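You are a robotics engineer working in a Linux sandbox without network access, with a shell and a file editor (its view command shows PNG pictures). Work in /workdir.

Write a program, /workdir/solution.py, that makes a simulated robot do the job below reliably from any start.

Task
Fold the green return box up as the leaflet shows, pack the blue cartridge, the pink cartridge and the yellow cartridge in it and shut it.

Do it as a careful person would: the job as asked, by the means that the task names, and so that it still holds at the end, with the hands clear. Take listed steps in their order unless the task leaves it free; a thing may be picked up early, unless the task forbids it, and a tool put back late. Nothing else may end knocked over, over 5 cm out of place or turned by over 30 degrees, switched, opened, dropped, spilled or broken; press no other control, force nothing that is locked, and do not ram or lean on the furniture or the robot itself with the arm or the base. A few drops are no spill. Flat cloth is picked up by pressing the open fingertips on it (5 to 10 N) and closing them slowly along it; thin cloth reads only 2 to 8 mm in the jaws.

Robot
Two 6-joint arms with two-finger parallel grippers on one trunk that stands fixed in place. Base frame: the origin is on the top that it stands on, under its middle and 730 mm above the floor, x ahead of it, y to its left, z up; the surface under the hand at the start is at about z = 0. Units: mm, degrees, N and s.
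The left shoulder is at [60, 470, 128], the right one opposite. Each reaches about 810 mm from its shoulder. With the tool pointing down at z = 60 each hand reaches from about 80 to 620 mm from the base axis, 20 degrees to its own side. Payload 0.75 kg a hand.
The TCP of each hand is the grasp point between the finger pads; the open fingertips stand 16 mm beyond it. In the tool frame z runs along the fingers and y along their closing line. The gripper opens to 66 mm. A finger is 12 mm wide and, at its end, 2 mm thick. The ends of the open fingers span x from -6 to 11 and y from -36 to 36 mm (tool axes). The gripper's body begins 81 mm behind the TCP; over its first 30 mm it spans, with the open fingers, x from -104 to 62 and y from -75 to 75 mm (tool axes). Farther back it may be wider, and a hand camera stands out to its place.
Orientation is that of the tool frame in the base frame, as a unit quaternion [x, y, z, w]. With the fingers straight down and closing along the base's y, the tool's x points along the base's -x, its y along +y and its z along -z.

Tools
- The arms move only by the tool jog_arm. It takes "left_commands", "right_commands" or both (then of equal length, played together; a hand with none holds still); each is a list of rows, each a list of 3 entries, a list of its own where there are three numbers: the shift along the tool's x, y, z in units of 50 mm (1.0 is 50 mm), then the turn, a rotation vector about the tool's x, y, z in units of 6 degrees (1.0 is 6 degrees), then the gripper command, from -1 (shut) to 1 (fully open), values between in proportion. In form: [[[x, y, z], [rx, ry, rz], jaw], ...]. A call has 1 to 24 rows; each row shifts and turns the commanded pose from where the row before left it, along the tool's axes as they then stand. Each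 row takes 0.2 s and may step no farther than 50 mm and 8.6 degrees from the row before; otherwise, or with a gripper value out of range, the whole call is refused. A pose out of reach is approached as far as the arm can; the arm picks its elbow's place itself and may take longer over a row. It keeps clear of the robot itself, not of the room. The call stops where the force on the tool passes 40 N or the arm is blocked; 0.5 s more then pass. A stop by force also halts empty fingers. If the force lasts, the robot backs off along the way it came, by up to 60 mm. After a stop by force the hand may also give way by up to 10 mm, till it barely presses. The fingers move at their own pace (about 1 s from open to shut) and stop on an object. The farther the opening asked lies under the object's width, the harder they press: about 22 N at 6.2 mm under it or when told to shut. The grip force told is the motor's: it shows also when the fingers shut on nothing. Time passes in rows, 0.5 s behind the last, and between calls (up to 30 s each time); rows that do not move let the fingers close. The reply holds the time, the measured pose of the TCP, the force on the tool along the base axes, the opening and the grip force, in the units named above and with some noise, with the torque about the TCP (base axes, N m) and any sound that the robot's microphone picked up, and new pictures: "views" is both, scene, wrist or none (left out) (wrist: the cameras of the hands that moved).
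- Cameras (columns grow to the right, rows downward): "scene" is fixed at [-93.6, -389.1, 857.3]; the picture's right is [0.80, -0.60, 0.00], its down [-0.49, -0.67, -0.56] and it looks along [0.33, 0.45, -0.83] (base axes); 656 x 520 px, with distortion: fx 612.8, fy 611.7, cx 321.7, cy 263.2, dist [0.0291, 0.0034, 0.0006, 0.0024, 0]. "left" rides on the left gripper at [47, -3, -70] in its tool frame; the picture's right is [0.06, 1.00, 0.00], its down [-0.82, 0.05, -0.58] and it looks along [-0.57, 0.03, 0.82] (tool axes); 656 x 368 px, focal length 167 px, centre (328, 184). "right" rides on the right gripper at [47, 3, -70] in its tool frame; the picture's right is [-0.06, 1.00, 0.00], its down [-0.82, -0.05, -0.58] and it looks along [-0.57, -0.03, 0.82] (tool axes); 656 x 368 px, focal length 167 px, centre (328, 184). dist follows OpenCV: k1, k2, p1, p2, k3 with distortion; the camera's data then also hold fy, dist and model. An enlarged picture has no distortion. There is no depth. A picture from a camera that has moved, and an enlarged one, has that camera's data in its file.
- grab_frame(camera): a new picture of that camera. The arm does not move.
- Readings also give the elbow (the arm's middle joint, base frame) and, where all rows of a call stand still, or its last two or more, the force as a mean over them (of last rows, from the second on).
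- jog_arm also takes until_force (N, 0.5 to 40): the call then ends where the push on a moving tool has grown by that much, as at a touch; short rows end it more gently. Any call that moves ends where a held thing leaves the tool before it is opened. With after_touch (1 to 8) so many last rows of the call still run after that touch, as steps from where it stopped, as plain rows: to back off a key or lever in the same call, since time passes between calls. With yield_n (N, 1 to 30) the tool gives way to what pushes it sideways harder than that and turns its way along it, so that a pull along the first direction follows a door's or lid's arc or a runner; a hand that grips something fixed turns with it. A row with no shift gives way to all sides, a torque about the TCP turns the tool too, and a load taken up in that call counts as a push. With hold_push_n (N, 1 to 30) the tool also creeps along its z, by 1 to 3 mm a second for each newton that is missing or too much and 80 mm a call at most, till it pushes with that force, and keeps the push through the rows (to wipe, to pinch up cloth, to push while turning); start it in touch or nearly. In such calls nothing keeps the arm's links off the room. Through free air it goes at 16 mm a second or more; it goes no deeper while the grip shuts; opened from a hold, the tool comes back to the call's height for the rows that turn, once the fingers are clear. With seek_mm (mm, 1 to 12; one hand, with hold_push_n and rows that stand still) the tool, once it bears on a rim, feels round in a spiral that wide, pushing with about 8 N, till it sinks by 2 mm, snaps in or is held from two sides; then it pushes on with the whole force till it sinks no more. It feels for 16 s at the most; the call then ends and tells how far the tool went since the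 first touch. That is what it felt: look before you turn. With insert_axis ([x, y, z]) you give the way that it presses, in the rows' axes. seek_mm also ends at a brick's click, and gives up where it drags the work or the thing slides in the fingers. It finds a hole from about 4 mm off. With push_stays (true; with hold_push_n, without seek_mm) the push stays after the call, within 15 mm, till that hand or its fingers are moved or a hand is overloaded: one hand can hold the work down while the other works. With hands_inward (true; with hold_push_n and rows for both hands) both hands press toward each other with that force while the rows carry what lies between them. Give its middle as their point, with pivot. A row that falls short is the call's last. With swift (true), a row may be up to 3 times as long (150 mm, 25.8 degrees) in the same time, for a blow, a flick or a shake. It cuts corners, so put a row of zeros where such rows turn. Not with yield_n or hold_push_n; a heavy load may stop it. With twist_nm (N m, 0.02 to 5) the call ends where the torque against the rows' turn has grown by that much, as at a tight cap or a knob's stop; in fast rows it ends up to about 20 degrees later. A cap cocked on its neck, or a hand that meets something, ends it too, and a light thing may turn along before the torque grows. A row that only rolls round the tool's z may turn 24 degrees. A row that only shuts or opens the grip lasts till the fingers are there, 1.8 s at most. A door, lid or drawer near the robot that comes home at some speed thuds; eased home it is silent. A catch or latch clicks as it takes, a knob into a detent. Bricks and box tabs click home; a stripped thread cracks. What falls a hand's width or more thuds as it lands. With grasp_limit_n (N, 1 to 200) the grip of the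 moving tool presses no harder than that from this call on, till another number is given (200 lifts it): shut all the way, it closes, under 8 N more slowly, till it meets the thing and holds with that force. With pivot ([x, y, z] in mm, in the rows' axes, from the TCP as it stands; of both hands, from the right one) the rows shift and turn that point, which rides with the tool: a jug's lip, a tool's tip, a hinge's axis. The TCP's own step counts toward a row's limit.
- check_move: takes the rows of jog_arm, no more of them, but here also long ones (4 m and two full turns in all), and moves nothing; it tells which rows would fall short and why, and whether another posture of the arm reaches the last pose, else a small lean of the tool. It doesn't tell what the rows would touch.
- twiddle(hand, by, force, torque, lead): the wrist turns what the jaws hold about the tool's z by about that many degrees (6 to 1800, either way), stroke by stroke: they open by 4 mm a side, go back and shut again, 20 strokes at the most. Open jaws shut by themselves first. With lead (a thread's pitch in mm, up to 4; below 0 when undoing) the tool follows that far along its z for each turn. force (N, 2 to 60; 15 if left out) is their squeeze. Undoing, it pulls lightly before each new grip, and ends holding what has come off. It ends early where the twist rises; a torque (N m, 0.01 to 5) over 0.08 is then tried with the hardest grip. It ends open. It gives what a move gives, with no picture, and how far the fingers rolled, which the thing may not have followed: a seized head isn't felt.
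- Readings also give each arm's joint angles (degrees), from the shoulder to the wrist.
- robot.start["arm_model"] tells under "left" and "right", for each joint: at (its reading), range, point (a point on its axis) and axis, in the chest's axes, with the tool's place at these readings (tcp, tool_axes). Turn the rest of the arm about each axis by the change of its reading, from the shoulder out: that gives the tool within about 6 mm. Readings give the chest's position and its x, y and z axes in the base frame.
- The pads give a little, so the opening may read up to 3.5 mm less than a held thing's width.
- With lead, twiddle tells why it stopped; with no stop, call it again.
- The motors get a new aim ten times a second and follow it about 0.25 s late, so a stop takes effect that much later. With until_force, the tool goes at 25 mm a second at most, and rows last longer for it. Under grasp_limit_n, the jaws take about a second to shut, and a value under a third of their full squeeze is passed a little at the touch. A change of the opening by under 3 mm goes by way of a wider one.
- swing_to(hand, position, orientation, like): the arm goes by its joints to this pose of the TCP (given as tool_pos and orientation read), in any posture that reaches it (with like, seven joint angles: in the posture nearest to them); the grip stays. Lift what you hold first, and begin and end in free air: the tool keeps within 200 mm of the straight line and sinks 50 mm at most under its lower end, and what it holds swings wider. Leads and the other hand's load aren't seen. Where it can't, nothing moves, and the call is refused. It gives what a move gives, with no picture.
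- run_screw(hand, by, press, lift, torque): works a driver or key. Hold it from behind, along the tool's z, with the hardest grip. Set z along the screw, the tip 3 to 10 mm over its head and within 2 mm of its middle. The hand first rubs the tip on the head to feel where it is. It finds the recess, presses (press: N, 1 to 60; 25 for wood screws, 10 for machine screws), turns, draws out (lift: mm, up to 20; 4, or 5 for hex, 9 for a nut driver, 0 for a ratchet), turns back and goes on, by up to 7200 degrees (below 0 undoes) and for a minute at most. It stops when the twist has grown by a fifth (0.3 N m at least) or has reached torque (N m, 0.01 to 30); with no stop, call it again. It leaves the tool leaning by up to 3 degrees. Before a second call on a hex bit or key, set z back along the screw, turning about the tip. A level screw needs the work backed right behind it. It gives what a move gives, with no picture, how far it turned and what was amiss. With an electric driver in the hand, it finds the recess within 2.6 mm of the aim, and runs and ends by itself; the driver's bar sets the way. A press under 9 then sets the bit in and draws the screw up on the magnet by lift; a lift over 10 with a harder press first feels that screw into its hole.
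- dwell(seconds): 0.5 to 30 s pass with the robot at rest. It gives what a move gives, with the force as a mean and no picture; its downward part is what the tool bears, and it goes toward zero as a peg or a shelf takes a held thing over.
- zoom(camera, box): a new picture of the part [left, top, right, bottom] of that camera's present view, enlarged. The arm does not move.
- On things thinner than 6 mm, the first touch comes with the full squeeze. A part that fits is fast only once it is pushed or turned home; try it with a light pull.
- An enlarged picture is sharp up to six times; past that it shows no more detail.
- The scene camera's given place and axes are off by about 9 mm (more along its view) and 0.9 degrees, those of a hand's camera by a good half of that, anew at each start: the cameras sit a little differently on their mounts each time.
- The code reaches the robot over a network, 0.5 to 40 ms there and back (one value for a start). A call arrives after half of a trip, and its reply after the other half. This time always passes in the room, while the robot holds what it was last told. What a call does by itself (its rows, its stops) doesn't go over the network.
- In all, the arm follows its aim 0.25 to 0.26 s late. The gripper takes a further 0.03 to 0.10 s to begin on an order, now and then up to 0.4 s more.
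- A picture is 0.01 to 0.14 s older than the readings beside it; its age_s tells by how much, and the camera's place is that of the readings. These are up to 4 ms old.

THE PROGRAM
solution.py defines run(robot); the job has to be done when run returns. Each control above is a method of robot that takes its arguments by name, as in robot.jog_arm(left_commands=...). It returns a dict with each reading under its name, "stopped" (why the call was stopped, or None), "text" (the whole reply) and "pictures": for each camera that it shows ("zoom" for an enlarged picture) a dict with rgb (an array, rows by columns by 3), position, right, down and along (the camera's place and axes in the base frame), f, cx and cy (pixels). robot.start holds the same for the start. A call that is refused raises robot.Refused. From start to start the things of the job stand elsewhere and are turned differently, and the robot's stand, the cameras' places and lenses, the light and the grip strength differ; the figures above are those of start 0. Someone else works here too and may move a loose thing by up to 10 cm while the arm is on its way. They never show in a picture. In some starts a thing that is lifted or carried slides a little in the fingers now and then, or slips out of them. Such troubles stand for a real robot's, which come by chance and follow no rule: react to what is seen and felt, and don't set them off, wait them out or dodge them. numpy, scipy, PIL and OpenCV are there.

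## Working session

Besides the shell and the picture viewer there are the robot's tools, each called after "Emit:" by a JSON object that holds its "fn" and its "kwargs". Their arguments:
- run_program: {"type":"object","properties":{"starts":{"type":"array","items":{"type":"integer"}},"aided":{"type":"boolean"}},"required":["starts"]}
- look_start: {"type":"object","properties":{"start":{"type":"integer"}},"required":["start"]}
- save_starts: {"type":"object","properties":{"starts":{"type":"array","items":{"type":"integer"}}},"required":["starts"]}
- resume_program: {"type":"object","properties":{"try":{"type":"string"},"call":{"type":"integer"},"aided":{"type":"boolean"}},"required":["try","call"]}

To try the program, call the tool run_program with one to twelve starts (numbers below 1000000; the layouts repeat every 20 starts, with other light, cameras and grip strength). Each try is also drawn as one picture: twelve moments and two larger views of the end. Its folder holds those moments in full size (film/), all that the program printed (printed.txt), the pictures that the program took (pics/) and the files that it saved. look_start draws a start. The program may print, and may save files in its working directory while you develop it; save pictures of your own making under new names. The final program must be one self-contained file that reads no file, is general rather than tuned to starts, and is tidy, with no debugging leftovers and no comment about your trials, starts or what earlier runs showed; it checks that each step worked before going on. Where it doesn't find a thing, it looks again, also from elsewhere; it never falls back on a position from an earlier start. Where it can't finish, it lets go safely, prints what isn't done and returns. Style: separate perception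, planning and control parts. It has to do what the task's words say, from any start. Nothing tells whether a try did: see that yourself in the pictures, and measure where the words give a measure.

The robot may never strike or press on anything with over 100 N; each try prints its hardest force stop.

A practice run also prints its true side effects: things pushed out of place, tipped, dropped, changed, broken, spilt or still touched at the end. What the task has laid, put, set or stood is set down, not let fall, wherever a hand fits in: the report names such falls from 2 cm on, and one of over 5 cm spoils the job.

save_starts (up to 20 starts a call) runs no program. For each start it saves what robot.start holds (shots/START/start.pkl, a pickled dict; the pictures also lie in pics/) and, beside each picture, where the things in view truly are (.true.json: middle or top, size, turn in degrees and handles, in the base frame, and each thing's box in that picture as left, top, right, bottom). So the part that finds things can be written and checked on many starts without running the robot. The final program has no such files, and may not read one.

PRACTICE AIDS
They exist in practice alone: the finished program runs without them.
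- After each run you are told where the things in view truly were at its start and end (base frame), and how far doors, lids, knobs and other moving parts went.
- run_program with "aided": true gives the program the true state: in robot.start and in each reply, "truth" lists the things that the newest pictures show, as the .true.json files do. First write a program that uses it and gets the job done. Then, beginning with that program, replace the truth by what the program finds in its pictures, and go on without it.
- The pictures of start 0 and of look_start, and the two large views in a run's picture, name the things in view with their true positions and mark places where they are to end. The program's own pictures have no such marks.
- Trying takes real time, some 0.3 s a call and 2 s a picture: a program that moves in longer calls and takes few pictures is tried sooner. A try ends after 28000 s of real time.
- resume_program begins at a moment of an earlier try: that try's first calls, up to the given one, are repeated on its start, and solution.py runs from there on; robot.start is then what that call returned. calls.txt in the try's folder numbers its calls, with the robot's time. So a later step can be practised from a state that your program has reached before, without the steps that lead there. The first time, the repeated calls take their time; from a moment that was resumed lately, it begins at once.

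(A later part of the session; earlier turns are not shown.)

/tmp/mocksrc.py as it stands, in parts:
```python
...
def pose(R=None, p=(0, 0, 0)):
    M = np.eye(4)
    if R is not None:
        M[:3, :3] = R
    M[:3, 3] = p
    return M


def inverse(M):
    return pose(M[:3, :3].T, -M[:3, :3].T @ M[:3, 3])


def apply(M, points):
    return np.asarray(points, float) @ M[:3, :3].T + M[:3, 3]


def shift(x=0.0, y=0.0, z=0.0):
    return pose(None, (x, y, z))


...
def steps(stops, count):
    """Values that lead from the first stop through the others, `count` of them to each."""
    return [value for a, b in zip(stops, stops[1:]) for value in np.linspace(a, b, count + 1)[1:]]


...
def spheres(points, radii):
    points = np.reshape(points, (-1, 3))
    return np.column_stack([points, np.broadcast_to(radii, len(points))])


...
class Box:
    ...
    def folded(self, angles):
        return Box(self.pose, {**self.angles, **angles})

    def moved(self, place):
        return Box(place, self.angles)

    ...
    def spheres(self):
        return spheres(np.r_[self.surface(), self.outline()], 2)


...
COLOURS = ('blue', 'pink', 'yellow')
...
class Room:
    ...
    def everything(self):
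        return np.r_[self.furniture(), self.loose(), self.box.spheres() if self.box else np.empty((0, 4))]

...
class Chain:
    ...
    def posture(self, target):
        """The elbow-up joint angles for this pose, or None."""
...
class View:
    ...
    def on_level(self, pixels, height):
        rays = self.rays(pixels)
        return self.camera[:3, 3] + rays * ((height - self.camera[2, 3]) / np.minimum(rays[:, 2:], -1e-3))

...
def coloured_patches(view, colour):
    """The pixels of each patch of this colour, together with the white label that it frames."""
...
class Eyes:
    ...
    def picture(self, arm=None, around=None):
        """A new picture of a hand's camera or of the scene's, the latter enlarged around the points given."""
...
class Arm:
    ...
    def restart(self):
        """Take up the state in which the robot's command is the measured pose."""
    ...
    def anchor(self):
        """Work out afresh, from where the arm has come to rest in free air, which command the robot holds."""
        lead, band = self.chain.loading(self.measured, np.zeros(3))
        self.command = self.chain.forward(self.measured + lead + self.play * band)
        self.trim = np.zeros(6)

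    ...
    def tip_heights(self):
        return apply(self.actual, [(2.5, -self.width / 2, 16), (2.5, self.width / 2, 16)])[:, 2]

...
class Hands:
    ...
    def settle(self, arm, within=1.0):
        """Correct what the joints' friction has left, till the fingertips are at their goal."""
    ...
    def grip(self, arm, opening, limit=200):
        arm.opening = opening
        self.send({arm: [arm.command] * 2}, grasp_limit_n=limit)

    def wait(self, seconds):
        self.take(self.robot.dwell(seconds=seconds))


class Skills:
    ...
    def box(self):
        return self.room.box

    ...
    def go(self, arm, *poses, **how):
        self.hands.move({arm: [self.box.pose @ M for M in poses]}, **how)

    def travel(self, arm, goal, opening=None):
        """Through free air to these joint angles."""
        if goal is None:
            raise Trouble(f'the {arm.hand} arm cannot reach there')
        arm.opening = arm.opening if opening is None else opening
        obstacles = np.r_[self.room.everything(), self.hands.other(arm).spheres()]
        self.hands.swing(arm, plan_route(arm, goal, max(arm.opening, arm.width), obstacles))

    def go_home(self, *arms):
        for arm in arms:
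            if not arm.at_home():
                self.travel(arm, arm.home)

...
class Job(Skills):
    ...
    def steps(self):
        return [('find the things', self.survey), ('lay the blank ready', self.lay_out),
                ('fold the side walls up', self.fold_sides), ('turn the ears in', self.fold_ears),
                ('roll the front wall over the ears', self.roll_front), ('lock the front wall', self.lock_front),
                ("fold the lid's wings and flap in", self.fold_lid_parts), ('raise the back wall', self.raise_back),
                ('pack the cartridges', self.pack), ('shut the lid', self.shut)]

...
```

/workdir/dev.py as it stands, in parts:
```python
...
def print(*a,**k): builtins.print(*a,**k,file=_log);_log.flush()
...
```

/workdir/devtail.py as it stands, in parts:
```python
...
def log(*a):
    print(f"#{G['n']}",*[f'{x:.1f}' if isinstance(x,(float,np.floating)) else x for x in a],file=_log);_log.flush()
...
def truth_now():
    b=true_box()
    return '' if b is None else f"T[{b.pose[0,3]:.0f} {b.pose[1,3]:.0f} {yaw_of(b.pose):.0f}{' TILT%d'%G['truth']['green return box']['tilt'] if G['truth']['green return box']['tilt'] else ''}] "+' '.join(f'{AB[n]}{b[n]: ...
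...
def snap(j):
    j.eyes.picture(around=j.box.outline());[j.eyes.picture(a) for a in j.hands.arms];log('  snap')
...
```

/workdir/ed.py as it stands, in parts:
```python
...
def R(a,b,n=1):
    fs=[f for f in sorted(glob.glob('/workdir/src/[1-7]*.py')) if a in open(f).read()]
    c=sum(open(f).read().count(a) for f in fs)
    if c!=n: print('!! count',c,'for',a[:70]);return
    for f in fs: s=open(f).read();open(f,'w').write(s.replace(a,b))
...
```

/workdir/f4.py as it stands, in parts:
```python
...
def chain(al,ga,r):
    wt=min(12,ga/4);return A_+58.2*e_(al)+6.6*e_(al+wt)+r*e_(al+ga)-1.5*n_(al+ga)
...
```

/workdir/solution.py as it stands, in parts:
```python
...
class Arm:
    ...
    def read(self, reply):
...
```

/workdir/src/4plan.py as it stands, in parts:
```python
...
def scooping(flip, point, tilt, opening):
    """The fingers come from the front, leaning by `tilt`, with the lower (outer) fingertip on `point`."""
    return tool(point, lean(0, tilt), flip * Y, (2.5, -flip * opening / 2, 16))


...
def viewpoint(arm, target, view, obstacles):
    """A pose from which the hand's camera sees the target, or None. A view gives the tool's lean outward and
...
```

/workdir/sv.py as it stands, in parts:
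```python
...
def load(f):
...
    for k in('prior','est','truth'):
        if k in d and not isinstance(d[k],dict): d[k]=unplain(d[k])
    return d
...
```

View /workdir/v/a.png

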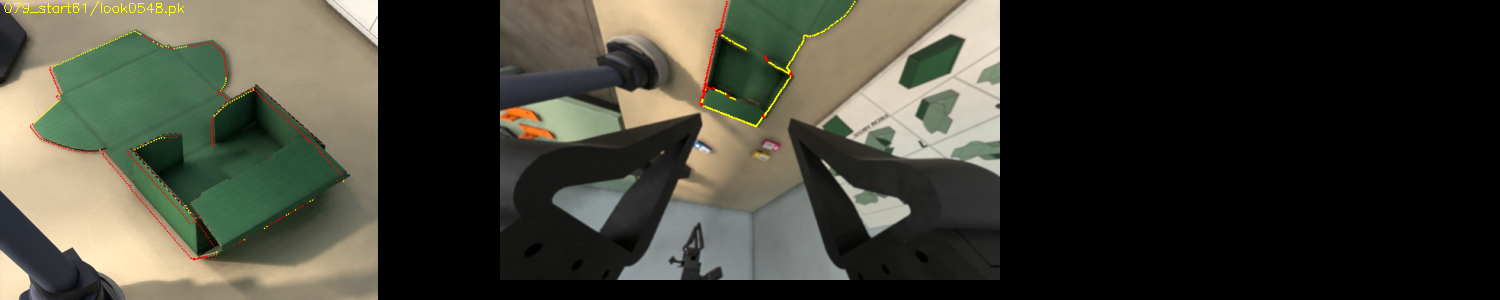

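```bash
cd /workdir; for r in runs/07[0-9]*; do if [ -f $r/log.txt ]; then n=$(grep -a -c -E " waited| rocked| again" $r/log.txt); if [ $n -gt 0 ] && [ $r != runs/079_start61 ]; then echo == $r; ./lg $(basename $r) | grep -a -E "cupped|squeezed|waited|rocked|again|TROUBLE" | cut -c1-110 | head -14; fi; fi; done
```

```text
== runs/074_start2
#563 cupped 25.0 [0.2 -2.3 -6.3] T[233 58 8] WT95 IW61 RBE93 LBE93
#572 squeezed 13.2 [2.1 3.6 -1.5] T[231 52 7] WT70 IW104 RBE93 LBE93
#573 waited 8.3 [1.7 5.3 -1.5] T[231 52 7] WT71 IW110 RBE93 LBE93
#574 rocked 8.4 [0.7 5.5 0.6] T[232 55 7] WT80 IW100 RBE93 LBE93
== runs/077_start54
#516 cupped 24.8 [3.1 -1.1 -8.2] T[224 69 2] WT96 IW57 RBE93 LBE93
#523 squeezed 21.0 [-0.2 0.8 0.2] T[228 63 2] WT84 IW82 RBE93 LBE93
#524 waited 8.6 [-1.1 4.3 0.6] T[229 65 2] WT70 IW110 RBE93 LBE92
#560 squeezed 8.1 [-0.2 0.9 -0.7] T[229 70 2] WT70 IW110 RBE93 LBE92
#587 squeezed 8.1 [0. 0.7 0.6] T[228 67 2] WT70 IW110 RBE93 LBE92
```

```bash
cd /workdir; for r in 079_start71 079_start79; do ./lg $r | tail -42 | cut -c1-200; done; sed -n 250,456p src/3vision.py
```

```text
#757 cart blue 0.6 [453. -173.] 16.0 d [-6. 3.5] -0.3
#763 cart blue 0.6 [453. -172.] 16.0 d [-5.6 3.7] -0.1
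#778 cart blue 0.7 [178. -51.] 16.0 d [-5.8 3.3] -0.9
#782 look3 722/279 d[-4.5 2.3 0.0] 
#784 cart pink 0.8 [453. -67.] 16.0 d [-3.3 4. ] -0.2
#787 cart pink 0.7 [453. -67.] 16.0 d [-3.2 4. ] -0.1
#804 cart pink 0.9 [268. -52.] 16.0 d [-5.3 2.9] 0.5
#808 look3 727/342 d[-4.7 2.3 -0.0] 
#810 cart yellow 1.0 [374. -188.] 16.0 d [-2.6 -0.5] -0.8
#812 cart yellow 0.9 [374. -188.] 16.0 d [-2.6 0.1] -0.8
#825 cart yellow 0.8 [222. -55.] 16.0 d [-2.4 2.1] -0.2
#829 look3 687/391 d[-4.5 2.4 0.0] 
#829 cart blue 1.2 [174. -49.] 16.0 d [-5.2 4.5] -0.6
#829 cart pink 0.9 [270. -52.] 16.0 d [-3.9 3.5] 0.7
#829 cart yellow 0.9 [223. -54.] 16.0 d [-1.3 3.4] 1.1
#829 CK8 pack the cartridges clock 1286 real 1411 T[227 -60 0] IW88 BW43 LF62 RLW92 RBE92
#833 look2 477/257 d[-5.0 1.9 -0.2] 
#838 look3 589/349 d[-4.3 2.2 -0.0] 
#846 under [-0.4 -0.8 -0.4] F[[1 0 -4] [0 0 13]] T[227 -59 0] IW88 BW43 LF62 RLW92 RBE92
#848 pushed [-3.4 -1.3 -1.7] T[227 -59 0] IW88 L48 LF62 RLW92 RBE92
#851 lowered [-2.9 -1.4 -0.8] F[[-2 7 1] [3 5 -1]] T[227 -62 0] IW88 L52 LF62 RLW92 RBE92
#853 swept [0.1 3.9 8.6] [-3.1 0. -1.9] F[[0 7 5] [-2 -8 -3]] T[227 -64 0] IW88 L50 LF131 RLW92 RBE92
#854 risen [1. 3.1 7.3] [-2.9 1.1 -3.5] F[[0 4 3] [-1 -1 -8]] T[227 -67 0] IW88 L49 LF136 RLW92 RBE92
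#855 tuck [59.5 63. ] [0.6 0.9 3.2] [-2.7 0. -3.3] F[[-2 7 3] [1 0 2]] T[227 -67 0] IW88 L59 LF127 RLW92 RBE92
#856 tuck [66.5 70. ] [1.4 0.9 4.6] [-2.9 1. -5.3] F[[-2 7 4] [4 4 -5]] T[227 -67 0] IW88 L62 LF121 RLW92 RBE92
#857 tuck [73.5 77. ] [1.5 0.5 1.1] [-2.7 -1.7 -1.4] F[[-2 6 2] [3 4 -2]] T[227 -66 0] IW88 BW87 L77 LF115 RLW92
#862 shut [56.3 56.3] T[227 -66 0] IW88 L95 LF85
#871 look2 473/321 d[-4.7 2.0 -0.2] BW87/88 L90/94 LF74/85
#871 TROUBLE the lid has not stayed shut shut:2222<attempt:2091
#878 look2 404/415 d[-4.5 1.8 -0.2] LF74/85
#882 look2 483/322 d[-4.8 2.0 -0.2] BW87/88 L90/94 LF73/85
#882 TROUBLE the lid has not stayed shut shut:2222<attempt:2091
#889 look2 394/436 d[-4.1 1.9 -0.3] LF73/85
#893 look2 477/318 d[-4.6 2.0 -0.2] BW87/88 L90/94 LF73/85
#893 TROUBLE the lid has not stayed shut shut:2222<attempt:2091
#900 look2 392/394 d[-4.2 1.9 -0.2] LF73/85
#904 look2 467/326 d[-4.7 2.0 -0.2] BW87/88 L90/94 LF74/85
#904 TROUBLE the lid has not stayed shut shut:2222<attempt:2091
#911 look2 394/415 d[-4.7 1.7 -0.3] LF74/85
#915 look2 472/343 d[-4.7 2.1 -0.2] BW87/88 L90/94 LF74/85
#915 TROUBLE the lid has not stayed shut shut:2222<attempt:2091
#919 STOPPED shut the lid the lid has not stayed shut
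#843 cart blue 1.0 [418. -316.] 16.0 d [1. -3.2] -0.2
#848 cart blue 0.8 [418. -315.] 16.0 d [1.4 -2.1] 0.5
#863 cart blue 1.0 [177. -52.] 16.0 d [2.4 1.7] -0.3
#867 look3 679/345 d[1.9 -1.0 0.7] 
#869 cart pink 1.4 [418. -248.] 16.0 d [0.5 -3.6] -1.0
#873 cart pink 1.0 [418. -246.] 16.0 d [0.5 -2.1] -0.0
#890 cart pink 0.8 [270. -53.] 16.0 d [3. 1.1] 0.8
#894 look3 748/377 d[1.2 -1.9 0.7] 
#896 cart yellow 0.6 [444. -139.] 16.0 d [1. 0.5] -0.4
#901 cart yellow 0.6 [444. -139.] 16.0 d [0.8 0.5] -0.0
#915 cart yellow 0.6 [223. -52.] 16.0 d [2.8 1.1] -0.3
#919 look3 736/428 d[1.1 -1.9 0.7] 
#919 cart blue 1.4 [176. -52.] 16.0 d [2.8 1.7] -0.6
#919 cart pink 4.1 [271. -55.] 16.0 d [2.6 -0.6] 7.4
#919 cart yellow 0.8 [224. -51.] 16.0 d [4.3 1.6] 0.7
#919 CK8 pack the cartridges clock 1384 real 1570 T[222 -58 1] WT88 BW44 LF62 RLW92 RBE92 LLW94 LBE92
#923 look2 436/193 d[0.8 -1.7 0.7] 
#928 look3 524/369 d[0.3 -1.7 0.7] 
#937 under [-0.2 -0.5 -1.2] F[[2 0 -4] [-2 -3 16]] T[222 -58 1] BW44 LF62 RLW92 RBE92 LLW94 LBE92
#939 pushed [-1.7 -1.8 -0.7] T[222 -58 1] L50 LF62 RLW92 RBE92 LLW94 LBE92
#942 lowered [-1.5 -1.7 -0.3] F[[-1 6 2] [4 4 -1]] T[222 -60 1] L53 LF62 RLW92 RBE92 LLW94 LBE92
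#944 swept [-1.2 4.4 5.6] [-1.7 -0.5 -2.1] F[[0 5 4] [-2 -7 -3]] T[223 -64 2] L51 LF130 RLW92 RBE92 LLW94 LBE92
#945 risen [-0.3 4. 5.9] [-1.7 -0.4 -2.2] F[[0 4 4] [0 -1 -7]] T[223 -64 1] L51 LF133 RLW92 RBE92 LLW94 LBE92
#946 tuck [59.5 63. ] [-0.9 1.6 2.5] [-1.9 -1.1 -2.2] F[[-2 5 3] [-1 -1 2]] T[223 -64 1] L60 LF124 RLW92 RBE92 LLW94 LBE92
#947 tuck [66.5 70. ] [-1.2 2.4 0.6] [-1.7 -1.5 0.8] F[[-2 7 1] [2 4 -2]] T[223 -64 1] BW87 L72 LF113 RLW92 RBE92 LLW94 LBE92
#948 tuck [73.5 77. ] [-2.2 1.8 0.7] [-1.5 -1.2 2.2] F[[-2 7 3] [4 3 -2]] T[223 -64 2] BW87 L81 LF107 RLW92 LLW94 LBE92
#952 shut [58.2 58.1] T[222 -63 1] BW88 L95 LF85 RLW92 LLW94
#960 look2 409/547 d[1.9 -0.2 -0.3] BW88/88 L86/95 LF76/85
#960 TROUBLE the lid has not stayed shut shut:2222<attempt:2091
#968 look2 375/501 d[1.3 -2.6 -0.5] L84/95 LF76/85
#972 look2 410/566 d[2.2 0.3 -0.3] BW89/88 L88/95 LF76/85
#972 TROUBLE the lid has not stayed shut shut:2222<attempt:2091
#979 look2 379/479 d[0.7 -2.1 -0.4] LF76/85
#983 look2 395/523 d[2.1 0.1 -0.3] BW89/88 L86/95 LF76/85
#983 TROUBLE the lid has not stayed shut shut:2222<attempt:2091
#990 look2 390/478 d[0.7 -2.0 -0.4] LF76/85
#994 look2 416/566 d[2.3 0.5 -0.2] BW89/88 L87/95 LF76/85
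#994 TROUBLE the lid has not stayed shut shut:2222<attempt:2091
#1001 look2 390/474 d[0.7 -1.9 -0.4] LF76/85
#1005 look2 395/545 d[2.2 0.2 -0.3] BW89/88 L87/95 LF76/85
#1005 TROUBLE the lid has not stayed shut shut:2222<attempt:2091
#1009 STOPPED shut the lid the lid has not stayed shut
def fit_box(box, views, ranges):
    """The box as the views show it, and whether it fits them."""
    if ranges:
        box, _ = refine_box(box, views, {}, (9, 5))
    wide = {name: ranges[name] for name in NAMES if name in ranges and ranges[name][1] - ranges[name][0] > 85}
    if len(wide) == 2:
        box = scan_creases(box, views, wide, 5.0)
    for name in ranges:
        box = scan_creases(box, views, {name: ranges[name]}, 3.0)
    box, _ = refine_box(box, views, {name: 5.0 if name in ranges else 2.0 for name in NAMES
                                     if name in ranges or box[name] not in (0, 90)})
    scores = [support(box, [view]) for view in views]
    return box, any(found > 60 and found > ratio * missing
                    for (found, missing), ratio in [(np.sum(scores, 0), 0.7), *product(scores, [2])])


def fit_camera(box, view):
    """The edges of the flat blank in a view whose camera is known only roughly; None if too few show."""
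    start = box.pose @ inverse(search_blank(view, box.pose, 64, 16, 8)[0]) @ view.camera
    frames, values = box.frames(), np.zeros(6)
    for reach in (12, 9, 6, 4, 3, 2, 2):
        view.camera = start @ nudge(values)
        edges = matched_edges(box, view, reach)
        values = least_squares(lambda v: np.r_[softened(misfit(view, edges, frames, start @ nudge(v)), reach / 3),
                                               v / (12, 12, 12, 3, 3, 3)], values, max_nfev=6).x
    view.camera = start @ nudge(values)
    found, missing = support(box, [view])
    return matched_edges(box, view, 2) if found > 70 and found > 1.3 * missing else None


Shot = namedtuple('Shot', 'batch camera view edges')
SPREADS = {'scene': [8, 8, 8, 0.7, 0.7, 0.7],
           **dict.fromkeys(HANDS, [1.2, 1.2, 1.2, 1.5, 1.5, 2.5, 6, 6, 6, 0.6, 0.6, 0.6])}


def calibrate(places, shots):
    """From batches of pictures of the flat blank: its place in each batch, the errors of the cameras and of the
    arms' readings, and how ill each picture fits. A shot's camera is a function of those errors."""
    spread = np.r_[np.concatenate(list(SPREADS.values())), 0.4, [30, 30, 10] * len(places)]

    def unpack(scaled):
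        *errors, fringe, moves = np.split(scaled * spread, np.cumsum([*map(len, SPREADS.values()), 1]))
        return [place @ planar(*move) for place, move in zip(places, moves.reshape(-1, 3))], \
            dict(zip(SPREADS, errors)), fringe

    def misfits(scaled):
        found, errors, fringe = unpack(scaled)
        return [misfit(shot.view, shot.edges, np.repeat([found[shot.batch]], len(NAMES), 0), shot.camera(errors)) +
                fringe for shot in shots]

    scaled = np.zeros(len(spread))
    for scale in (20, 3, 1):
        scaled = least_squares(lambda v: np.r_[softened(np.concatenate(misfits(v)), scale) / 3, v], scaled,
                               max_nfev=12).x
    return *unpack(scaled)[:2], [np.mean(np.abs(values)) for values in misfits(scaled)]


HUES = {'blue': 205, 'pink': 325, 'yellow': 47}
BEARINGS = np.array([(cosd(a), sind(a)) for a in range(0, 360, 10)])


def coloured_patches(view, colour):
    """The pixels of each patch of this colour, together with the white label that it frames."""
    hue, saturation, value = cv2.split(cv2.cvtColor(view.rgb, cv2.COLOR_RGB2HSV))
    bare = view.kind < -0.9
    plain, bright = (np.median(image[bare]) if bare.any() else 0 for image in (saturation, value))
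    least = max(0.5, plain + 0.17) if colour == 'yellow' else 0.25
    painted = (np.abs(wrap(hue - HUES[colour])) < 22) & (saturation > least) & (value > 0.4 * bright)
    count, labels = cv2.connectedComponents(cv2.dilate(painted.astype(np.uint8), np.ones((5, 5))))
    _, whites = cv2.connectedComponents(((saturation < 0.3) & (value > 1.25 * bright)).astype(np.uint8))
    areas, patches = np.bincount(whites.ravel()), []
    for label in range(1, count):
        patch = painted & (labels == label)
        if (saturation[patch] > 0.45).sum() > 25:
            touching = np.unique(whites[labels == label])
            patch |= np.isin(whites, touching[areas[touching] < 1.5 * patch.sum()])
            patches.append(np.argwhere(patch)[:, ::-1].astype(float))
    return patches


def cartridge_sightings(view, colour):
    """Each patch of this colour with the cartridge that fits its outline best: (misfit in mm, cartridge)."""
    sightings = []
    for pixels in coloured_patches(view, colour):
        (x, y), (a, b), yaw = cv2.minAreaRect(view.on_level(pixels, 10)[:, :2].astype(np.float32))
        if not (20 < max(a, b) < 170 and -80 < x < 640 and abs(y) < 520):
            continue
        reach = (pixels @ BEARINGS.T).max(0) + 0.5
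        scale = np.linalg.norm(view.camera[:3, 3] - (x, y, 0)) / view.focal[0]
        for size, handicap in ((CARTRIDGE, 0.0), (CARTRIDGE[[0, 2, 1]], 1.5)):
            corners = np.array(list(product((-0.5, 0.5), (-0.5, 0.5), (0, 1)))) * size

            def errors(v):
                return ((view.project(apply(planar(*v[:3]), corners)) @ BEARINGS.T).max(0) - reach) * scale - v[3]
            fits = [least_squares(lambda v: np.r_[errors(v), 2 * v[3]], [x, y, yaw + quarter, 0], max_nfev=15)
                    for quarter in (0, 90)]
            best = min(fits, key=lambda fit: fit.cost)
            sightings.append((np.sqrt(np.mean(best.fun ** 2)) + handicap, Cartridge(planar(*best.x[:3]), size)))
    return sightings


class Eyes:
    """Takes the pictures and keeps what is known of the room up to date."""

    def __init__(self, robot, arms, room):
        self.robot, self.arms, self.room = robot, arms, room
        self.errors = {name: np.zeros(len(spread)) for name, spread in SPREADS.items()}
        self.places, self.shots = [], []
        self.light = {name: 0.85 * View(picture, camera_pose(picture)).bright
                      for name, picture in robot.start['pictures'].items()}

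    def camera_of(self, picture, arm=None):
        """Where the camera of this picture was, as a function of the errors."""
        given = camera_pose(picture)
        if arm is None:
            there = shift(*given[:3, 3])
            return lambda errors: there @ nudge(errors['scene']) @ inverse(there) @ given
        joints, mount = arm.measured, inverse(arm.reading) @ given
        return lambda errors: arm.chain.forward(joints + np.radians(errors[arm.hand][:6])) @ mount @ \
            nudge(errors[arm.hand][6:])

    def view_of(self, picture, arm=None):
        screens = np.concatenate([other.spheres() for other in self.arms if other is not arm])
        return View(picture, self.camera_of(picture, arm)(self.errors), screens,
                    self.light[arm.hand if arm else 'scene'])

    def picture(self, arm=None, around=None):
        """A new picture of a hand's camera or of the scene's, the latter enlarged around the points given."""
        if around is not None:
            whole = self.view_of(self.robot.start['pictures']['scene'])
            pixels = whole.project(around)
            middle, half = (pixels.max(0) + pixels.min(0)) / 2, np.maximum(np.ptp(pixels, axis=0) / 2 + 25, 60)
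            low, high = np.maximum(middle - half, 0), np.minimum(middle + half, whole.kind.shape[::-1])
            if np.all(high - low > 60):
                return self.robot.zoom(camera='scene', box=np.r_[low, high].astype(int).tolist())['pictures']['zoom']
        name = 'scene' if arm is None else arm.hand
        return self.robot.grab_frame(camera=name)['pictures'][name]

    def view(self, arm=None, around=None):
        return self.view_of(self.picture(arm, around), arm)

    def find_all(self, views):
        """Look for the blank, the leaflet and the cartridges; the scene's view comes first."""
        self.room.box = self.room.box or find_blank(views)
        leaflet = find_leaflet(views)
        self.room.leaflet = self.room.leaflet if leaflet is None else leaflet
        for colour in COLOURS:
            self.find_cartridge(colour, views[:1], 7) or self.find_cartridge(colour, views[1:], 5)

    def find_cartridge(self, colour, views, tolerance):
        """Whether the cartridge shows with an outline that is off by no more than `tolerance` mm."""
        sightings = [sighting for view in views for sighting in cartridge_sightings(view, colour)]
        error, cartridge = min(sightings, key=lambda sighting: sighting[0], default=(np.inf, None))
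        if error < tolerance:
            self.room.cartridges[colour] = cartridge
        note_cartridge(self, colour, views, error, cartridge)  # DEV
        return error < tolerance

    def shows_contents(self, views):
        """Whether any cartridge's colour shows within the box."""
        spots = [apply(inverse(self.room.box.pose), view.on_level(pixels, 15).mean(0))
                 for view in views for colour in COLOURS for pixels in coloured_patches(view, colour)]
        return any(abs(x) < 80 and abs(y) < 60 for x, y, _ in spots)

    def begin_batch(self):
        self.places.append(self.room.box.pose)

    def shoot(self, arm=None):
        """Add a picture of the flat blank to the batch; whether it could be used."""
        picture = self.picture(arm, None if arm else self.room.box.outline())
        view = self.view_of(picture, arm)
        edges = fit_camera(self.room.box, view)
        if edges is not None:
            self.shots.append(Shot(len(self.places) - 1, self.camera_of(picture, arm), view, edges))
        note_shot(self, arm, picture, edges)  # DEV
        return edges is not None

    def end_batch(self):
        """Calibrate on all the pictures that agree; whether the batch was sound. An unsound one is dropped."""
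        batch = len(self.places) - 1
        misfits = calibrate(self.places, self.shots)[2]
        good = [shot for shot, error in zip(self.shots, misfits) if error < 1.6]
        sound = sum(shot.batch == batch for shot in good) >= max(6, 0.75 * sum(s.batch == batch for s in self.shots))
        self.shots = [shot for shot in good if sound or shot.batch != batch]
        if sound:
            self.places, self.errors, _ = calibrate(self.places, self.shots)
            self.room.box = Box(self.places[-1])
            for arm in self.arms:
                arm.offsets = np.radians(self.errors[arm.hand][:6])
        note_calibration(self, misfits, sound)  # DEV
        return sound

    def look(self, arms, ranges=None):
        """Fit the box to new pictures, with the creases in `ranges` (name: lowest and highest angle) unknown."""
        ranges = ranges or {}
        views = [self.view(around=self.room.box.outline())] + [self.view(arm) for arm in arms]
        box, fits = fit_box(self.room.box, views, ranges)
        if not fits:
            views[0] = self.view()
            box, fits = fit_box(search_box(self.room.box, views, 144, 42)[0], views, ranges)
        note_look(self, views, ranges, box, fits)  # DEV
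        if not fits:
            raise Trouble('the box does not show as expected')
        self.room.box = box
        return views
```

```bash
cd /workdir; cat sv.py; cat > t.py <<'E'
import pickle,sys,numpy as np,cv2
exec(open('solution.py').read())
import __main__
for f in sys.argv[1:]:
    d=pickle.load(open(f,'rb'))
    print(type(d), d.keys() if isinstance(d,dict) else [type(x) for x in d])
E
python t.py runs/079_start71/look0871.pk
```

```text
# python sv.py out.png mode files... : show views of look files with the estimate (e), truth (t) or prior (p) drawn
import pickle,sys,glob
for f in sorted(glob.glob('src/[1-3]*.py')): exec(''.join(l for l in open(f) if '# DEV' not in l))
def LIGHT(f,p):
    st=pickle.load(open('shots/%d/start.pkl'%(int(f.split('_start')[1].split('/')[0].split('_')[0])%20),'rb'))['pictures'];q=st['left' if p['f']<200 else 'scene'];return 0.85*View(q,camera_pose(q)).bright
def unplain(o): return globals()[o[0]](*o[1:]) if o else None
def load(f):
    d=pickle.load(open(f,'rb'));d['V']=[View({**p,'rgb':cv2.imdecode(p['png'],1)[...,::-1]},c,p.get('screens',()),p.get('light',LIGHT(f,p))) for p,c in d['views']]
    for k in('prior','est','truth'):
        if k in d and not isinstance(d[k],dict): d[k]=unplain(d[k])
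    return d
if __name__=='__main__':
    rows=[]
    for f in sys.argv[3:]:
        d=load(f);r=[];b=d.get({'e':'est','t':'truth','p':'prior'}.get(sys.argv[2]))
        for v in d['V']:
            im=np.ascontiguousarray(np.clip(v.rgb*1.4,0,255).astype(np.uint8)[...,::-1])
            if b:
                e=expected_edges(b,v);o=edge_offsets(v,e,3)
                for p,k in zip(e.pixels,o): cv2.circle(im,tuple(np.round(p).astype(int).tolist()),1,(0,255,255) if np.isfinite(k) else(0,0,255),-1)
            s=min(500/im.shape[1],300/im.shape[0]);im=cv2.resize(im,None,fx=s,fy=s,interpolation=cv2.INTER_AREA);r.append(cv2.copyMakeBorder(im,0,300-im.shape[0],0,500-im.shape[1],0))
        r=np.hstack(r+[np.zeros((300,500,3),np.uint8)]*(3-len(r)));cv2.putText(r,f[5:],(3,12),0,0.45,(0,255,255));rows.append(r)
    cv2.imwrite(sys.argv[1],np.vstack(rows))
<class 'dict'> dict_keys(['views', 'ranges', 'prior', 'est', 'truth'])
```

```bash
cd /workdir; cat > t.py <<'E'
import sys
from sv import *
ims=[]
for f in sys.argv[1:]:
    d=load(f);b=d['est']
    for v in d['V']:
        im=np.ascontiguousarray(v.rgb[...,::-1]*1.3).clip(0,255).astype(np.uint8)
        for c in COLOURS:
            for px in coloured_patches(v,c):
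                s=apply(inverse(b.pose),v.on_level(px,15).mean(0))
                if abs(s[0])<80 and abs(s[1])<60:
                    print(f,c,len(px),s.round(0),px.mean(0).round(0),np.ptp(px,axis=0))
                    x,y=px.mean(0).astype(int);cv2.circle(im,(int(x),int(y)),25,(0,0,255),1)
        ims.append(cv2.resize(im,(int(im.shape[1]*368/im.shape[0]),368)))
cv2.imwrite('v/a.png',np.hstack(ims))
E
python t.py runs/079_start71/look0871.pk runs/079_start79/look0960.pk
```

```text
runs/079_start71/look0871.pk yellow 77 [-73. -57.  15.] [373. 447.] [11. 61.]
runs/079_start79/look0960.pk yellow 78 [-73. -50.  15.] [291. 418.] [ 4. 81.]
```

View /workdir/v/a.png

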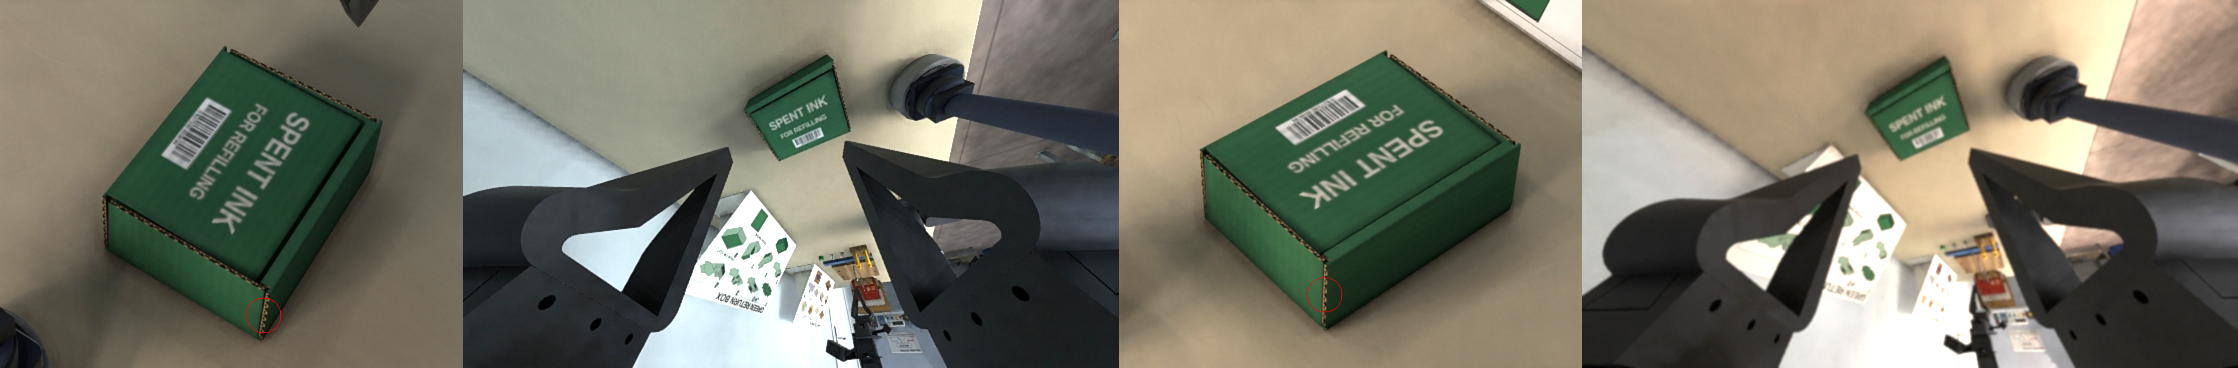

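```bash
cd /workdir; cat build; cat devtail.py; grep -a -n "" runs/079_start61/calls.txt | sed -n '500,520p'
```

```text
#!/bin/bash
# ./build final | ./build "CHEAT=True;RESUME=('064',3);UPTO=5"
cd /workdir
if [ "$1" = final ]; then cat src/[1-7]*.py | grep -v '# DEV' > solution.py; else (cat src/[1-7]*.py devtail.py; echo "$1") > solution.py; fi
python -c "import ast;ast.parse(open('solution.py').read())"; python -m pyflakes solution.py 2>/dev/null | head


# ================= DEV
import pickle,time,traceback,os
np.set_printoptions(precision=1,suppress=True,linewidth=250)
_log=open('log.txt','w');_txt=open('texts.txt','w');G=dict(n=0,truth={},t0=time.time(),clock=0,k=0,last={})
def log(*a):
    print(f"#{G['n']}",*[f'{x:.1f}' if isinstance(x,(float,np.floating)) else x for x in a],file=_log);_log.flush()
def where(): return '<'.join(f'{f.name}:{f.lineno}' for f in traceback.extract_tb(__import__('sys').exc_info()[2])[::-1][:5])
TN={'front':'front wall','top':'wall top','inner':'inner wall','back':'back wall','flap':'lid flap','right wing':'right lid wing','left wing':'left lid wing'}
AB={n:''.join(w[0] for w in TN.get(n,n).split()).upper() for n in NAMES}
class Counted:
    def __init__(s,robot): s._r=robot;s.start=robot.start;s.Refused=robot.Refused;s.note(robot.start)
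    def note(s,r):
        G['f']=[r[h+'_contact_force'] for h in HANDS] if 'left_contact_force' in r else G.get('f');G['last']={t['name']:t for t in r.get('truth',[])};G['truth'].update({k:{**t,'n':G['n']} for k,t in G['last'].items()});G['clock']=r.get('clock',G['clock'])
    def __getattr__(s,k):
        f=getattr(s._r,k)
        def g(**kw):
            r=f(**kw);G['n']+=1;s.note(r)
            _txt.write(f"--{G['n']} {k} "+' / '.join(l for l in r.get('text','').split('\n') if not l.startswith(('left_','right_','chest','clock','truth','left joints','right joints')))[:500]+'\n');_txt.flush()
            o=[l[:150] for l in r.get('text','').split('\n') if 'heard' in l or 'short' in l]
            if o or r.get('stopped'): log('  !',r.get('stopped'),o)
            return r
        return g
def true_box():
    T=G['truth'];b=T.get('green return box')
    if b: return Box(planar(*b['centre'][:2],b['yaw']),{n:T['green return box '+TN.get(n,n)]['now'] for n in NAMES if 'green return box '+TN.get(n,n) in T})
def truth_now():
    b=true_box()
    return '' if b is None else f"T[{b.pose[0,3]:.0f} {b.pose[1,3]:.0f} {yaw_of(b.pose):.0f}{' TILT%d'%G['truth']['green return box']['tilt'] if G['truth']['green return box']['tilt'] else ''}] "+' '.join(f'{AB[n]}{b[n]:.0f}' for n in NAMES if abs(b[n])>2 and abs(b[n]-90)>1.5)
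def forces(): return 'F'+str(np.round(G['f']).astype(int).tolist()).replace(',','')
def snap(j):
    j.eyes.picture(around=j.box.outline());[j.eyes.picture(a) for a in j.hands.arms];log('  snap')
def plain(o):
    if isinstance(o,Box): return ('Box',o.pose,o.angles)
    if isinstance(o,Cartridge): return ('Cartridge',o.pose,o.size)
    if isinstance(o,dict): return {k:plain(v) for k,v in o.items()}
    return o
def unplain(o):
    if isinstance(o,tuple) and isinstance(o[0],str): return globals()[o[0]](*o[1:])
    if isinstance(o,dict): return {k:unplain(v) for k,v in o.items()}
    return o
_vinit=View.__init__
def _vi(s,picture,camera,screens=(),light=0): _vinit(s,picture,camera,screens,light);s.picture=picture;s.screens=screens;s.light=light
View.__init__=_vi
def packv(v): return ({**{k:x for k,x in v.picture.items() if k!='rgb'},'png':cv2.imencode('.jpg',np.ascontiguousarray(v.picture['rgb'][...,::-1]),[cv2.IMWRITE_JPEG_QUALITY,97,cv2.IMWRITE_JPEG_SAMPLING_FACTOR,cv2.IMWRITE_JPEG_SAMPLING_FACTOR_444])[1],"screens":v.screens,"light":v.light},v.camera)
def note_look(e,views,ranges,box,fits):
    t=true_box();pickle.dump(dict(views=[packv(v) for v in views],ranges=ranges,prior=plain(e.room.box),est=plain(box),truth=plain(t)),open(f"look{G['n']:04d}.pk",'wb'))
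    f,m=support(box,views);o=f"  look{len(views)} {f:.0f}/{m:.0f}{'' if fits else ' NOFIT'}"
    if t:
        d=inverse(t.pose)@box.pose;o+=f' d[{d[0,3]:.1f} {d[1,3]:.1f} {yaw_of(d):.1f}] '+' '.join(f'{AB[n]}{box[n]:.0f}/{t[n]:.0f}' for n in NAMES if n in ranges or abs(box[n]-t[n])>6)
        if CHEAT:
            if apart(t.pose,box.pose)[0]>3 or apart(t.pose,box.pose)[1]>1.5: box.pose=t.pose;o+=' CHEAT'
            box.angles.update({n:t[n] for n in NAMES if abs(box[n]-t[n])>4})
    else: o+=f' [{box.pose[0,3]:.0f} {box.pose[1,3]:.0f} {yaw_of(box.pose):.1f}] '+' '.join(f'{AB[n]}{box[n]:.0f}' for n in ranges)
    log(o)
def note_cartridge(e,colour,views,error,c):
    t=G['truth'].get(colour+' cartridge');pickle.dump(dict(views=[packv(v) for v in views],colour=colour,truth=t),open(f"cart{G['n']:04d}{colour}.pk",'wb'))
    if c is None: log('  cart',colour,'none')
    else: log('  cart',colour,error,c.pose[:2,3].round(),c.size[2],*(['d',c.pose[:2,3]-t['centre'][:2],wrap(yaw_of(c.pose)-t['yaw'],180)] if t else []))
def note_shot(e,arm,picture,edges):
    G.setdefault('shots',[]).append((arm.hand[0] if arm else 's')+(str(len(edges.panels)) if edges else '-'))
    pickle.dump(dict(views=[packv(e.view_of(picture,arm))],prior=plain(e.room.box),truth=plain(true_box())),open(f"shot{G['n']:04d}.pk",'wb'))
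def note_calibration(e,misfits,sound):
    t=true_box();log('calib',sound,' '.join(G.pop('shots')),np.array(misfits),*e.errors.values(),*([e.room.box.pose[:2,3]-t.pose[:2,3],wrap(yaw_of(e.room.box.pose)-yaw_of(t.pose))] if t else []))
def state(j):
    return dict(start={k:v for k,v in j.robot.start.items()},G=G,arms=[plain({k:v for k,v in a.__dict__.items() if k!='chain'}) for a in j.hands.arms],clicks=j.hands.clicks,room=plain(j.room.__dict__),errors=j.eyes.errors,
        roles={k:a.hand for k,a in j.roles.items()},job=plain({k:v for k,v in j.__dict__.items() if k not in('robot','room','hands','eyes','roles')}))
def run(robot):
    rb=Counted(robot);first=0
    if RESUME:
        S,R_=min(((pickle.load(open(glob_one(f'/workdir/runs/{r[0]}/ck{r[1]}.pk'),'rb')),r) for r in (RESUME if isinstance(RESUME,list) else [RESUME])),key=lambda o:abs(o[0]['G']['clock']-robot.start['clock']))
        G.update(S['G'],t0=time.time());rb.start=S['start'];first=R_[1]+1
        if len(R_)>2: globals()['UPTO']=R_[2]
    j=Job(rb)
    if RESUME:
        for a,d in zip(j.hands.arms,S['arms']): a.__dict__.update(unplain(d))
        j.hands.clicks=S['clicks'];j.room.__dict__.update(unplain(S['room']));j.eyes.errors=S['errors'];j.roles={k:j.hands.arms[HANDS.index(h)] for k,h in S['roles'].items()};j.__dict__.update({k:v if k=='unsure' else unplain(v) for k,v in S['job'].items()})
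    for i,(name,step) in list(enumerate(j.steps()))[first:UPTO+1]:
        try: j.attempt(step,**TRIES)
        except Trouble as e: log('STOPPED',name,e);print('Stopped',name,e);return
        except Exception: log(traceback.format_exc());raise
        pickle.dump(state(j),open(f'ck{i}.pk','wb'));log(f"CK{i} {name} clock {G['clock']:.0f} real {time.time()-G['t0']:.0f}",truth_now())
    print('done')
def glob_one(p):
    import glob;return sorted(glob.glob(p))[0]
SNAP=False;CHEAT=False;RESUME=None;UPTO=99;TRIES={}
500:500 799.5 s jog_arm
501:501 801.0 s jog_arm
502:502 802.7 s jog_arm
503:503 803.9 s jog_arm
504:504 804.6 s jog_arm
505:505 805.7 s jog_arm
506:506 806.8 s jog_arm
507:507 808.1 s jog_arm
508:508 809.5 s jog_arm
509:509 810.9 s jog_arm
510:510 812.5 s jog_arm
511:511 814.0 s jog_arm
512:512 815.0 s jog_arm
513:513 816.3 s jog_arm
514:514 817.2 s jog_arm
515:515 825.8 s dwell
516:516 830.7 s jog_arm
517:517 832.3 s jog_arm
518:518 835.8 s dwell
519:519 836.9 s jog_arm
520:520 845.4 s dwell
```

```bash
cd /workdir; cat > e.py <<'E'
exec(open('/workdir/ed.py').read())
R('''        """Whether any cartridge's colour shows within the box."""
        spots = [apply(inverse(self.room.box.pose), view.on_level(pixels, 15).mean(0))
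                 for view in views for colour in COLOURS for pixels in coloured_patches(view, colour)]
        return any(abs(x) < 80 and abs(y) < 60 for x, y, _ in spots)
''','''        """Whether a patch of a cartridge's colour, wider than the card's cut edges, shows within the box."""
        patches = [cv2.minAreaRect(apply(inverse(self.room.box.pose), view.on_level(pixels, 15))[:, :2].astype('f'))
                   for view in views for colour in COLOURS for pixels in coloured_patches(view, colour)]
        return any(abs(x) < 80 and abs(y) < 60 and min(size) > 14 for (x, y), size, _ in patches)
''')
E
python e.py; cat ed.py
python - <<'E'
s=open('/workdir/devtail.py').read()
s=s.replace("    for i,(name,step) in list(enumerate(j.steps()))","    if HOOK:\n        for a in j.hands.arms: a.read(robot.start);a.restart();a.opening=a.width\n        exec(open('/workdir/'+HOOK).read(),{**globals(),'j':j,'self':j});return\n    for i,(name,step) in list(enumerate(j.steps()))")
s=s.replace("SNAP=False;","HOOK=None;SNAP=False;")
open('/workdir/devtail.py','w').write(s)
E
cat > h1.py <<'E'
arm=j.roles['front'];rear=j.roles['rear']
j.room.box=j.box.moved(j.box.pose@shift(-1,2,0)).folded(dict(front=90,top=44,inner=116))
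arm.opening=0;rear.opening=0;rear.anchor()
M=inverse(j.box.pose)@arm.actual;flip=int(np.sign(M[1,1]));log('flip',flip,M,arm.tip_heights(),arm.width)
snap(j)
for tgt,view in (((0,-50,20),(35,0,0,170)),((0,-50,20),(35,60,0,170)),((0,-50,20),(35,-60,0,170))):
    P=viewpoint(rear,apply(j.box.pose,tgt),view,np.r_[j.room.everything(),arm.spheres()])
    if P is not None:
        try: j.travel(rear,rear.chain.posture(P),66);j.eyes.picture(rear);log('view',view)
        except Trouble as e: log(e)
j.go_home(rear)
log('start',arm.width,truth_now(),G['truth']['green return box'])
for h,op in ((20,40),(28,40),(14,46),(36,40)):
    j.hands.grip(arm,op);log('opened',arm.width,truth_now())
    j.go(arm,scooping(flip,(0,-63-(op-28)/4,h),0,op),step=4);j.hands.settle(arm);log('moved',arm.miss,truth_now());snap(j)
    arm.opening=0;j.go(arm,scooping(flip,(0,-63,h),0,14),rows=4);j.hands.grip(arm,0);log('shut',h,arm.width,arm.miss,truth_now());snap(j)
    j.hands.wait(6);log('waited',arm.width,truth_now())
E
./build "RESUME=[('079_start61',3,9)];HOOK='h1.py'"; grep -n "def viewpoint" -A22 src/4plan.py
```

```text
import glob,sys
def R(a,b,n=1):
    fs=[f for f in sorted(glob.glob('/workdir/src/[1-7]*.py')) if a in open(f).read()]
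    c=sum(open(f).read().count(a) for f in fs)
    if c!=n: print('!! count',c,'for',a[:70]);return
    for f in fs: s=open(f).read();open(f,'w').write(s.replace(a,b))
def B(start,end,new):
    fs=[f for f in sorted(glob.glob('/workdir/src/[1-7]*.py')) if start in open(f).read()]
    if len(fs)!=1: print('!! files',len(fs),start);return
    s=open(fs[0]).read();i=s.index(start);j=s.index(end,i+1) if end else len(s);open(fs[0],'w').write(s[:i]+new+s[j:])
395:def viewpoint(arm, target, view, obstacles):
396-    """A pose from which the hand's camera sees the target, or None. A view gives the tool's lean outward and
397-    sideways, its roll and the camera's distance."""
398-    outward, sideways, roll, distance = view[:4]
399-    radial = unit((target - arm.chain.shoulder) * (1, 1, 0))
400-    side = np.cross(UP, radial)
401-    for more in (0, 12, -12, 24, -24, 36):
402-        along = np.tan(np.radians(min(outward + more, 60))) * radial + np.tan(np.radians(sideways)) * side - UP
403-        M = tool(target, along, side * cosd(roll) + radial * sind(roll), (47 - 0.16 * distance, 0, distance - 70))
404-        if clearance(arm, [M], 66, obstacles)[0] > 35:
405-            return M
406-    return None
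407-
408-
409-def grasping(flip, pitch):
410-    """The jaws span a cartridge's width, leaning along it by `pitch`."""
411-    return tool((0, 0, 6.5), lean(pitch, 0), flip * Y)
412-
413-
414-def setting_down(place, grip, tilt=0.0):
415-    """The hand's poses over and at the place, where the cartridge stands on one edge if it is tilted."""
416-    low = shift(z=20 * abs(sind(tilt))) @ turn(place[:3, 0], tilt, place[:3, 3]) @ place @ grip
417-    return [low @ shift(z=-85), low]
```

Emit:
{"fn": "resume_program", "kwargs": {"try": "079_start61", "call": 514, "aided": true}}

```text
start 61: the program crashed; ended at 836 s after 17 calls; force stops 0; side effects: ink box front is still touched; ink box inner is still touched; picture: runs/080_start61/film.png
truly, at the start (base frame, mm): green return box middle [263.0, 135.0, 2.0], turned 17.0 degrees; blue cartridge middle [178.0, -237.0, 8.0], turned 156.0 degrees; green return box inside top [263.0, 136.0, 3.0], turned 17.0 degrees; pink cartridge middle [350.0, -104.0, 8.0], turned 66.0 degrees; yellow cartridge middle [184.0, -110.0, 8.0], turned -118.0 degrees; green return box right front ear middle [395.0, 84.0, 2.0], turned to -0.0 degrees (shut 90.0, open 0.0); green return box right side middle [369.0, 168.0, 2.0], turned to -0.0 degrees (shut 90.0, open 0.0); green return box front wall middle [290.0, 48.0, 2.0], turned to -0.0 degrees (shut 90.0, open 0.0); green return box wall top middle [300.0, 17.0, 2.0], turned to -0.0 degrees (shut 90.0, open 0.0); green return box inner wall middle [309.0, -13.0, 2.0], turned to -0.0 degrees (shut 90.0, open 0.0); green return box right back ear middle [343.0, 251.0, 2.0], turned to 0.0 degrees (shut 90.0, open 0.0); green return box back wall middle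 [236.0, 221.0, 2.0], turned to -0.0 degrees (shut 90.0, open 0.0); green return box left front ear middle [184.0, 18.0, 2.0], turned to -0.0 degrees (shut 90.0, open 0.0); green return box left side middle [158.0, 102.0, 2.0], turned to -0.0 degrees (shut 90.0, open 0.0); leaflet middle [605.0, 168.0, 133.0], turned -93.0 degrees; green return box left back ear middle [132.0, 185.0, 2.0], turned to 0.0 degrees (shut 90.0, open 0.0)
truly, at the end (base frame, mm): green return box middle [223.0, 60.0, 21.0], turned 2.0 degrees; blue cartridge middle [178.0, -237.0, 8.0], turned 156.0 degrees; green return box inside top [223.0, 62.0, 22.0], turned 2.0 degrees; pink cartridge middle [413.0, -110.0, 8.0], turned 1.0 degrees; yellow cartridge middle [410.0, -178.0, 8.0], turned 180.0 degrees; green return box front wall middle [225.0, -5.0, 46.0], turned to 86.5 degrees (shut 90.0, open 0.0); green return box inner wall middle [225.0, 15.0, 59.0], turned to 101.4 degrees (shut 90.0, open 0.0); green return box wall top middle [226.0, -6.0, 77.0], turned to 42.0 degrees (shut 90.0, open 0.0); green return box left front ear middle [173.0, -2.0, 47.0], turned to 89.4 degrees (shut 90.0, open 0.0); green return box right side middle [305.0, 61.0, 49.0], turned to 90.1 degrees (shut 90.0, open 0.0); green return box left side middle [142.0, 56.0, 51.0], turned to 90.2 degrees (shut 90.0, open 0.0); green return box right back ear middle [274.0, 117.0, 53.0], turned to 91.6 degrees (shut 90.0, open 0.0); green return box left back ear middle [170.0, 114.0, 54.0], turned to 92.5 degrees (shut 90.0, open 0.0); green return box back wall middle [220.0, 151.0, 26.0], turned to -0.7 degrees (shut 90.0, open 0.0); green return box lid middle [217.0, 236.0, 30.0], turned to -1.1 degrees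 (shut 90.0, open 0.0); green return box lid flap middle [215.0, 317.0, 33.0], turned to 1.2 degrees (shut 90.0, open 0.0)
truly, parts that move: green return box right front ear turns from 90 (shut) to 0 (open) degrees: -0 at the start, -64.1 to 147.8 on the way, 89.4 at the end; green return box right side turns from 90 (shut) to 0 (open) degrees: -0 at the start, -0 to 156.7 on the way, 90.1 at the end; green return box front wall turns from 90 (shut) to 0 (open) degrees: -0 at the start, -0.2 to 89.9 on the way, 86.5 at the end; green return box wall top turns from 90 (shut) to 0 (open) degrees: -0 at the start, -0.6 to 96.9 on the way, 42 at the end; green return box inner wall turns from 90 (shut) to 0 (open) degrees: -0 at the start, -0 to 120.8 on the way, 101.4 at the end; green return box right back ear turns from 90 (shut) to 0 (open) degrees: 0 at the start, -64.1 to 159.3 on the way, 91.6 at the end; green return box back wall turns from 90 (shut) to 0 (open) degrees: -0 at the start, -3.6 to 1.1 on the way, -0.7 at the end; green return box left front ear turns from 90 (shut) to 0 (open) degrees: -0 at the start, -70.1 to 146.1 on the way, 89.4 at the end
Traceback (most recent call last):
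  File "solution.py", line 2317, in run
    exec(open('/workdir/'+HOOK).read(),{**globals(),'j':j,'self':j});return
    ~~~~^^^^^^^^^^^^^^^^^^^^^^^^^^^^^^^^^^^^^^^^^^^^^^^^^^^^^^^^^^^^
  File "<string>", line 15, in <module>
  File "solution.py", line 1466, in settle
    self.send({arm: [arm.chain.forward(arm.aim + arm.play * band + arm.trim)] * 2})
    ~~~~~~~~~^^^^^^^^^^^^^^^^^^^^^^^^^^^^^^^^^^^^^^^^^^^^^^^^^^^^^^^^^^^^^^^^^^^^^^
  File "solution.py", line 1409, in send
    raise Blocked(reply['stopped'] or 'a move fell short')
<run_path>.Blocked: stopped in row 1 (right hand): the held thing left the tool; the commanded pose is now the measured one
```

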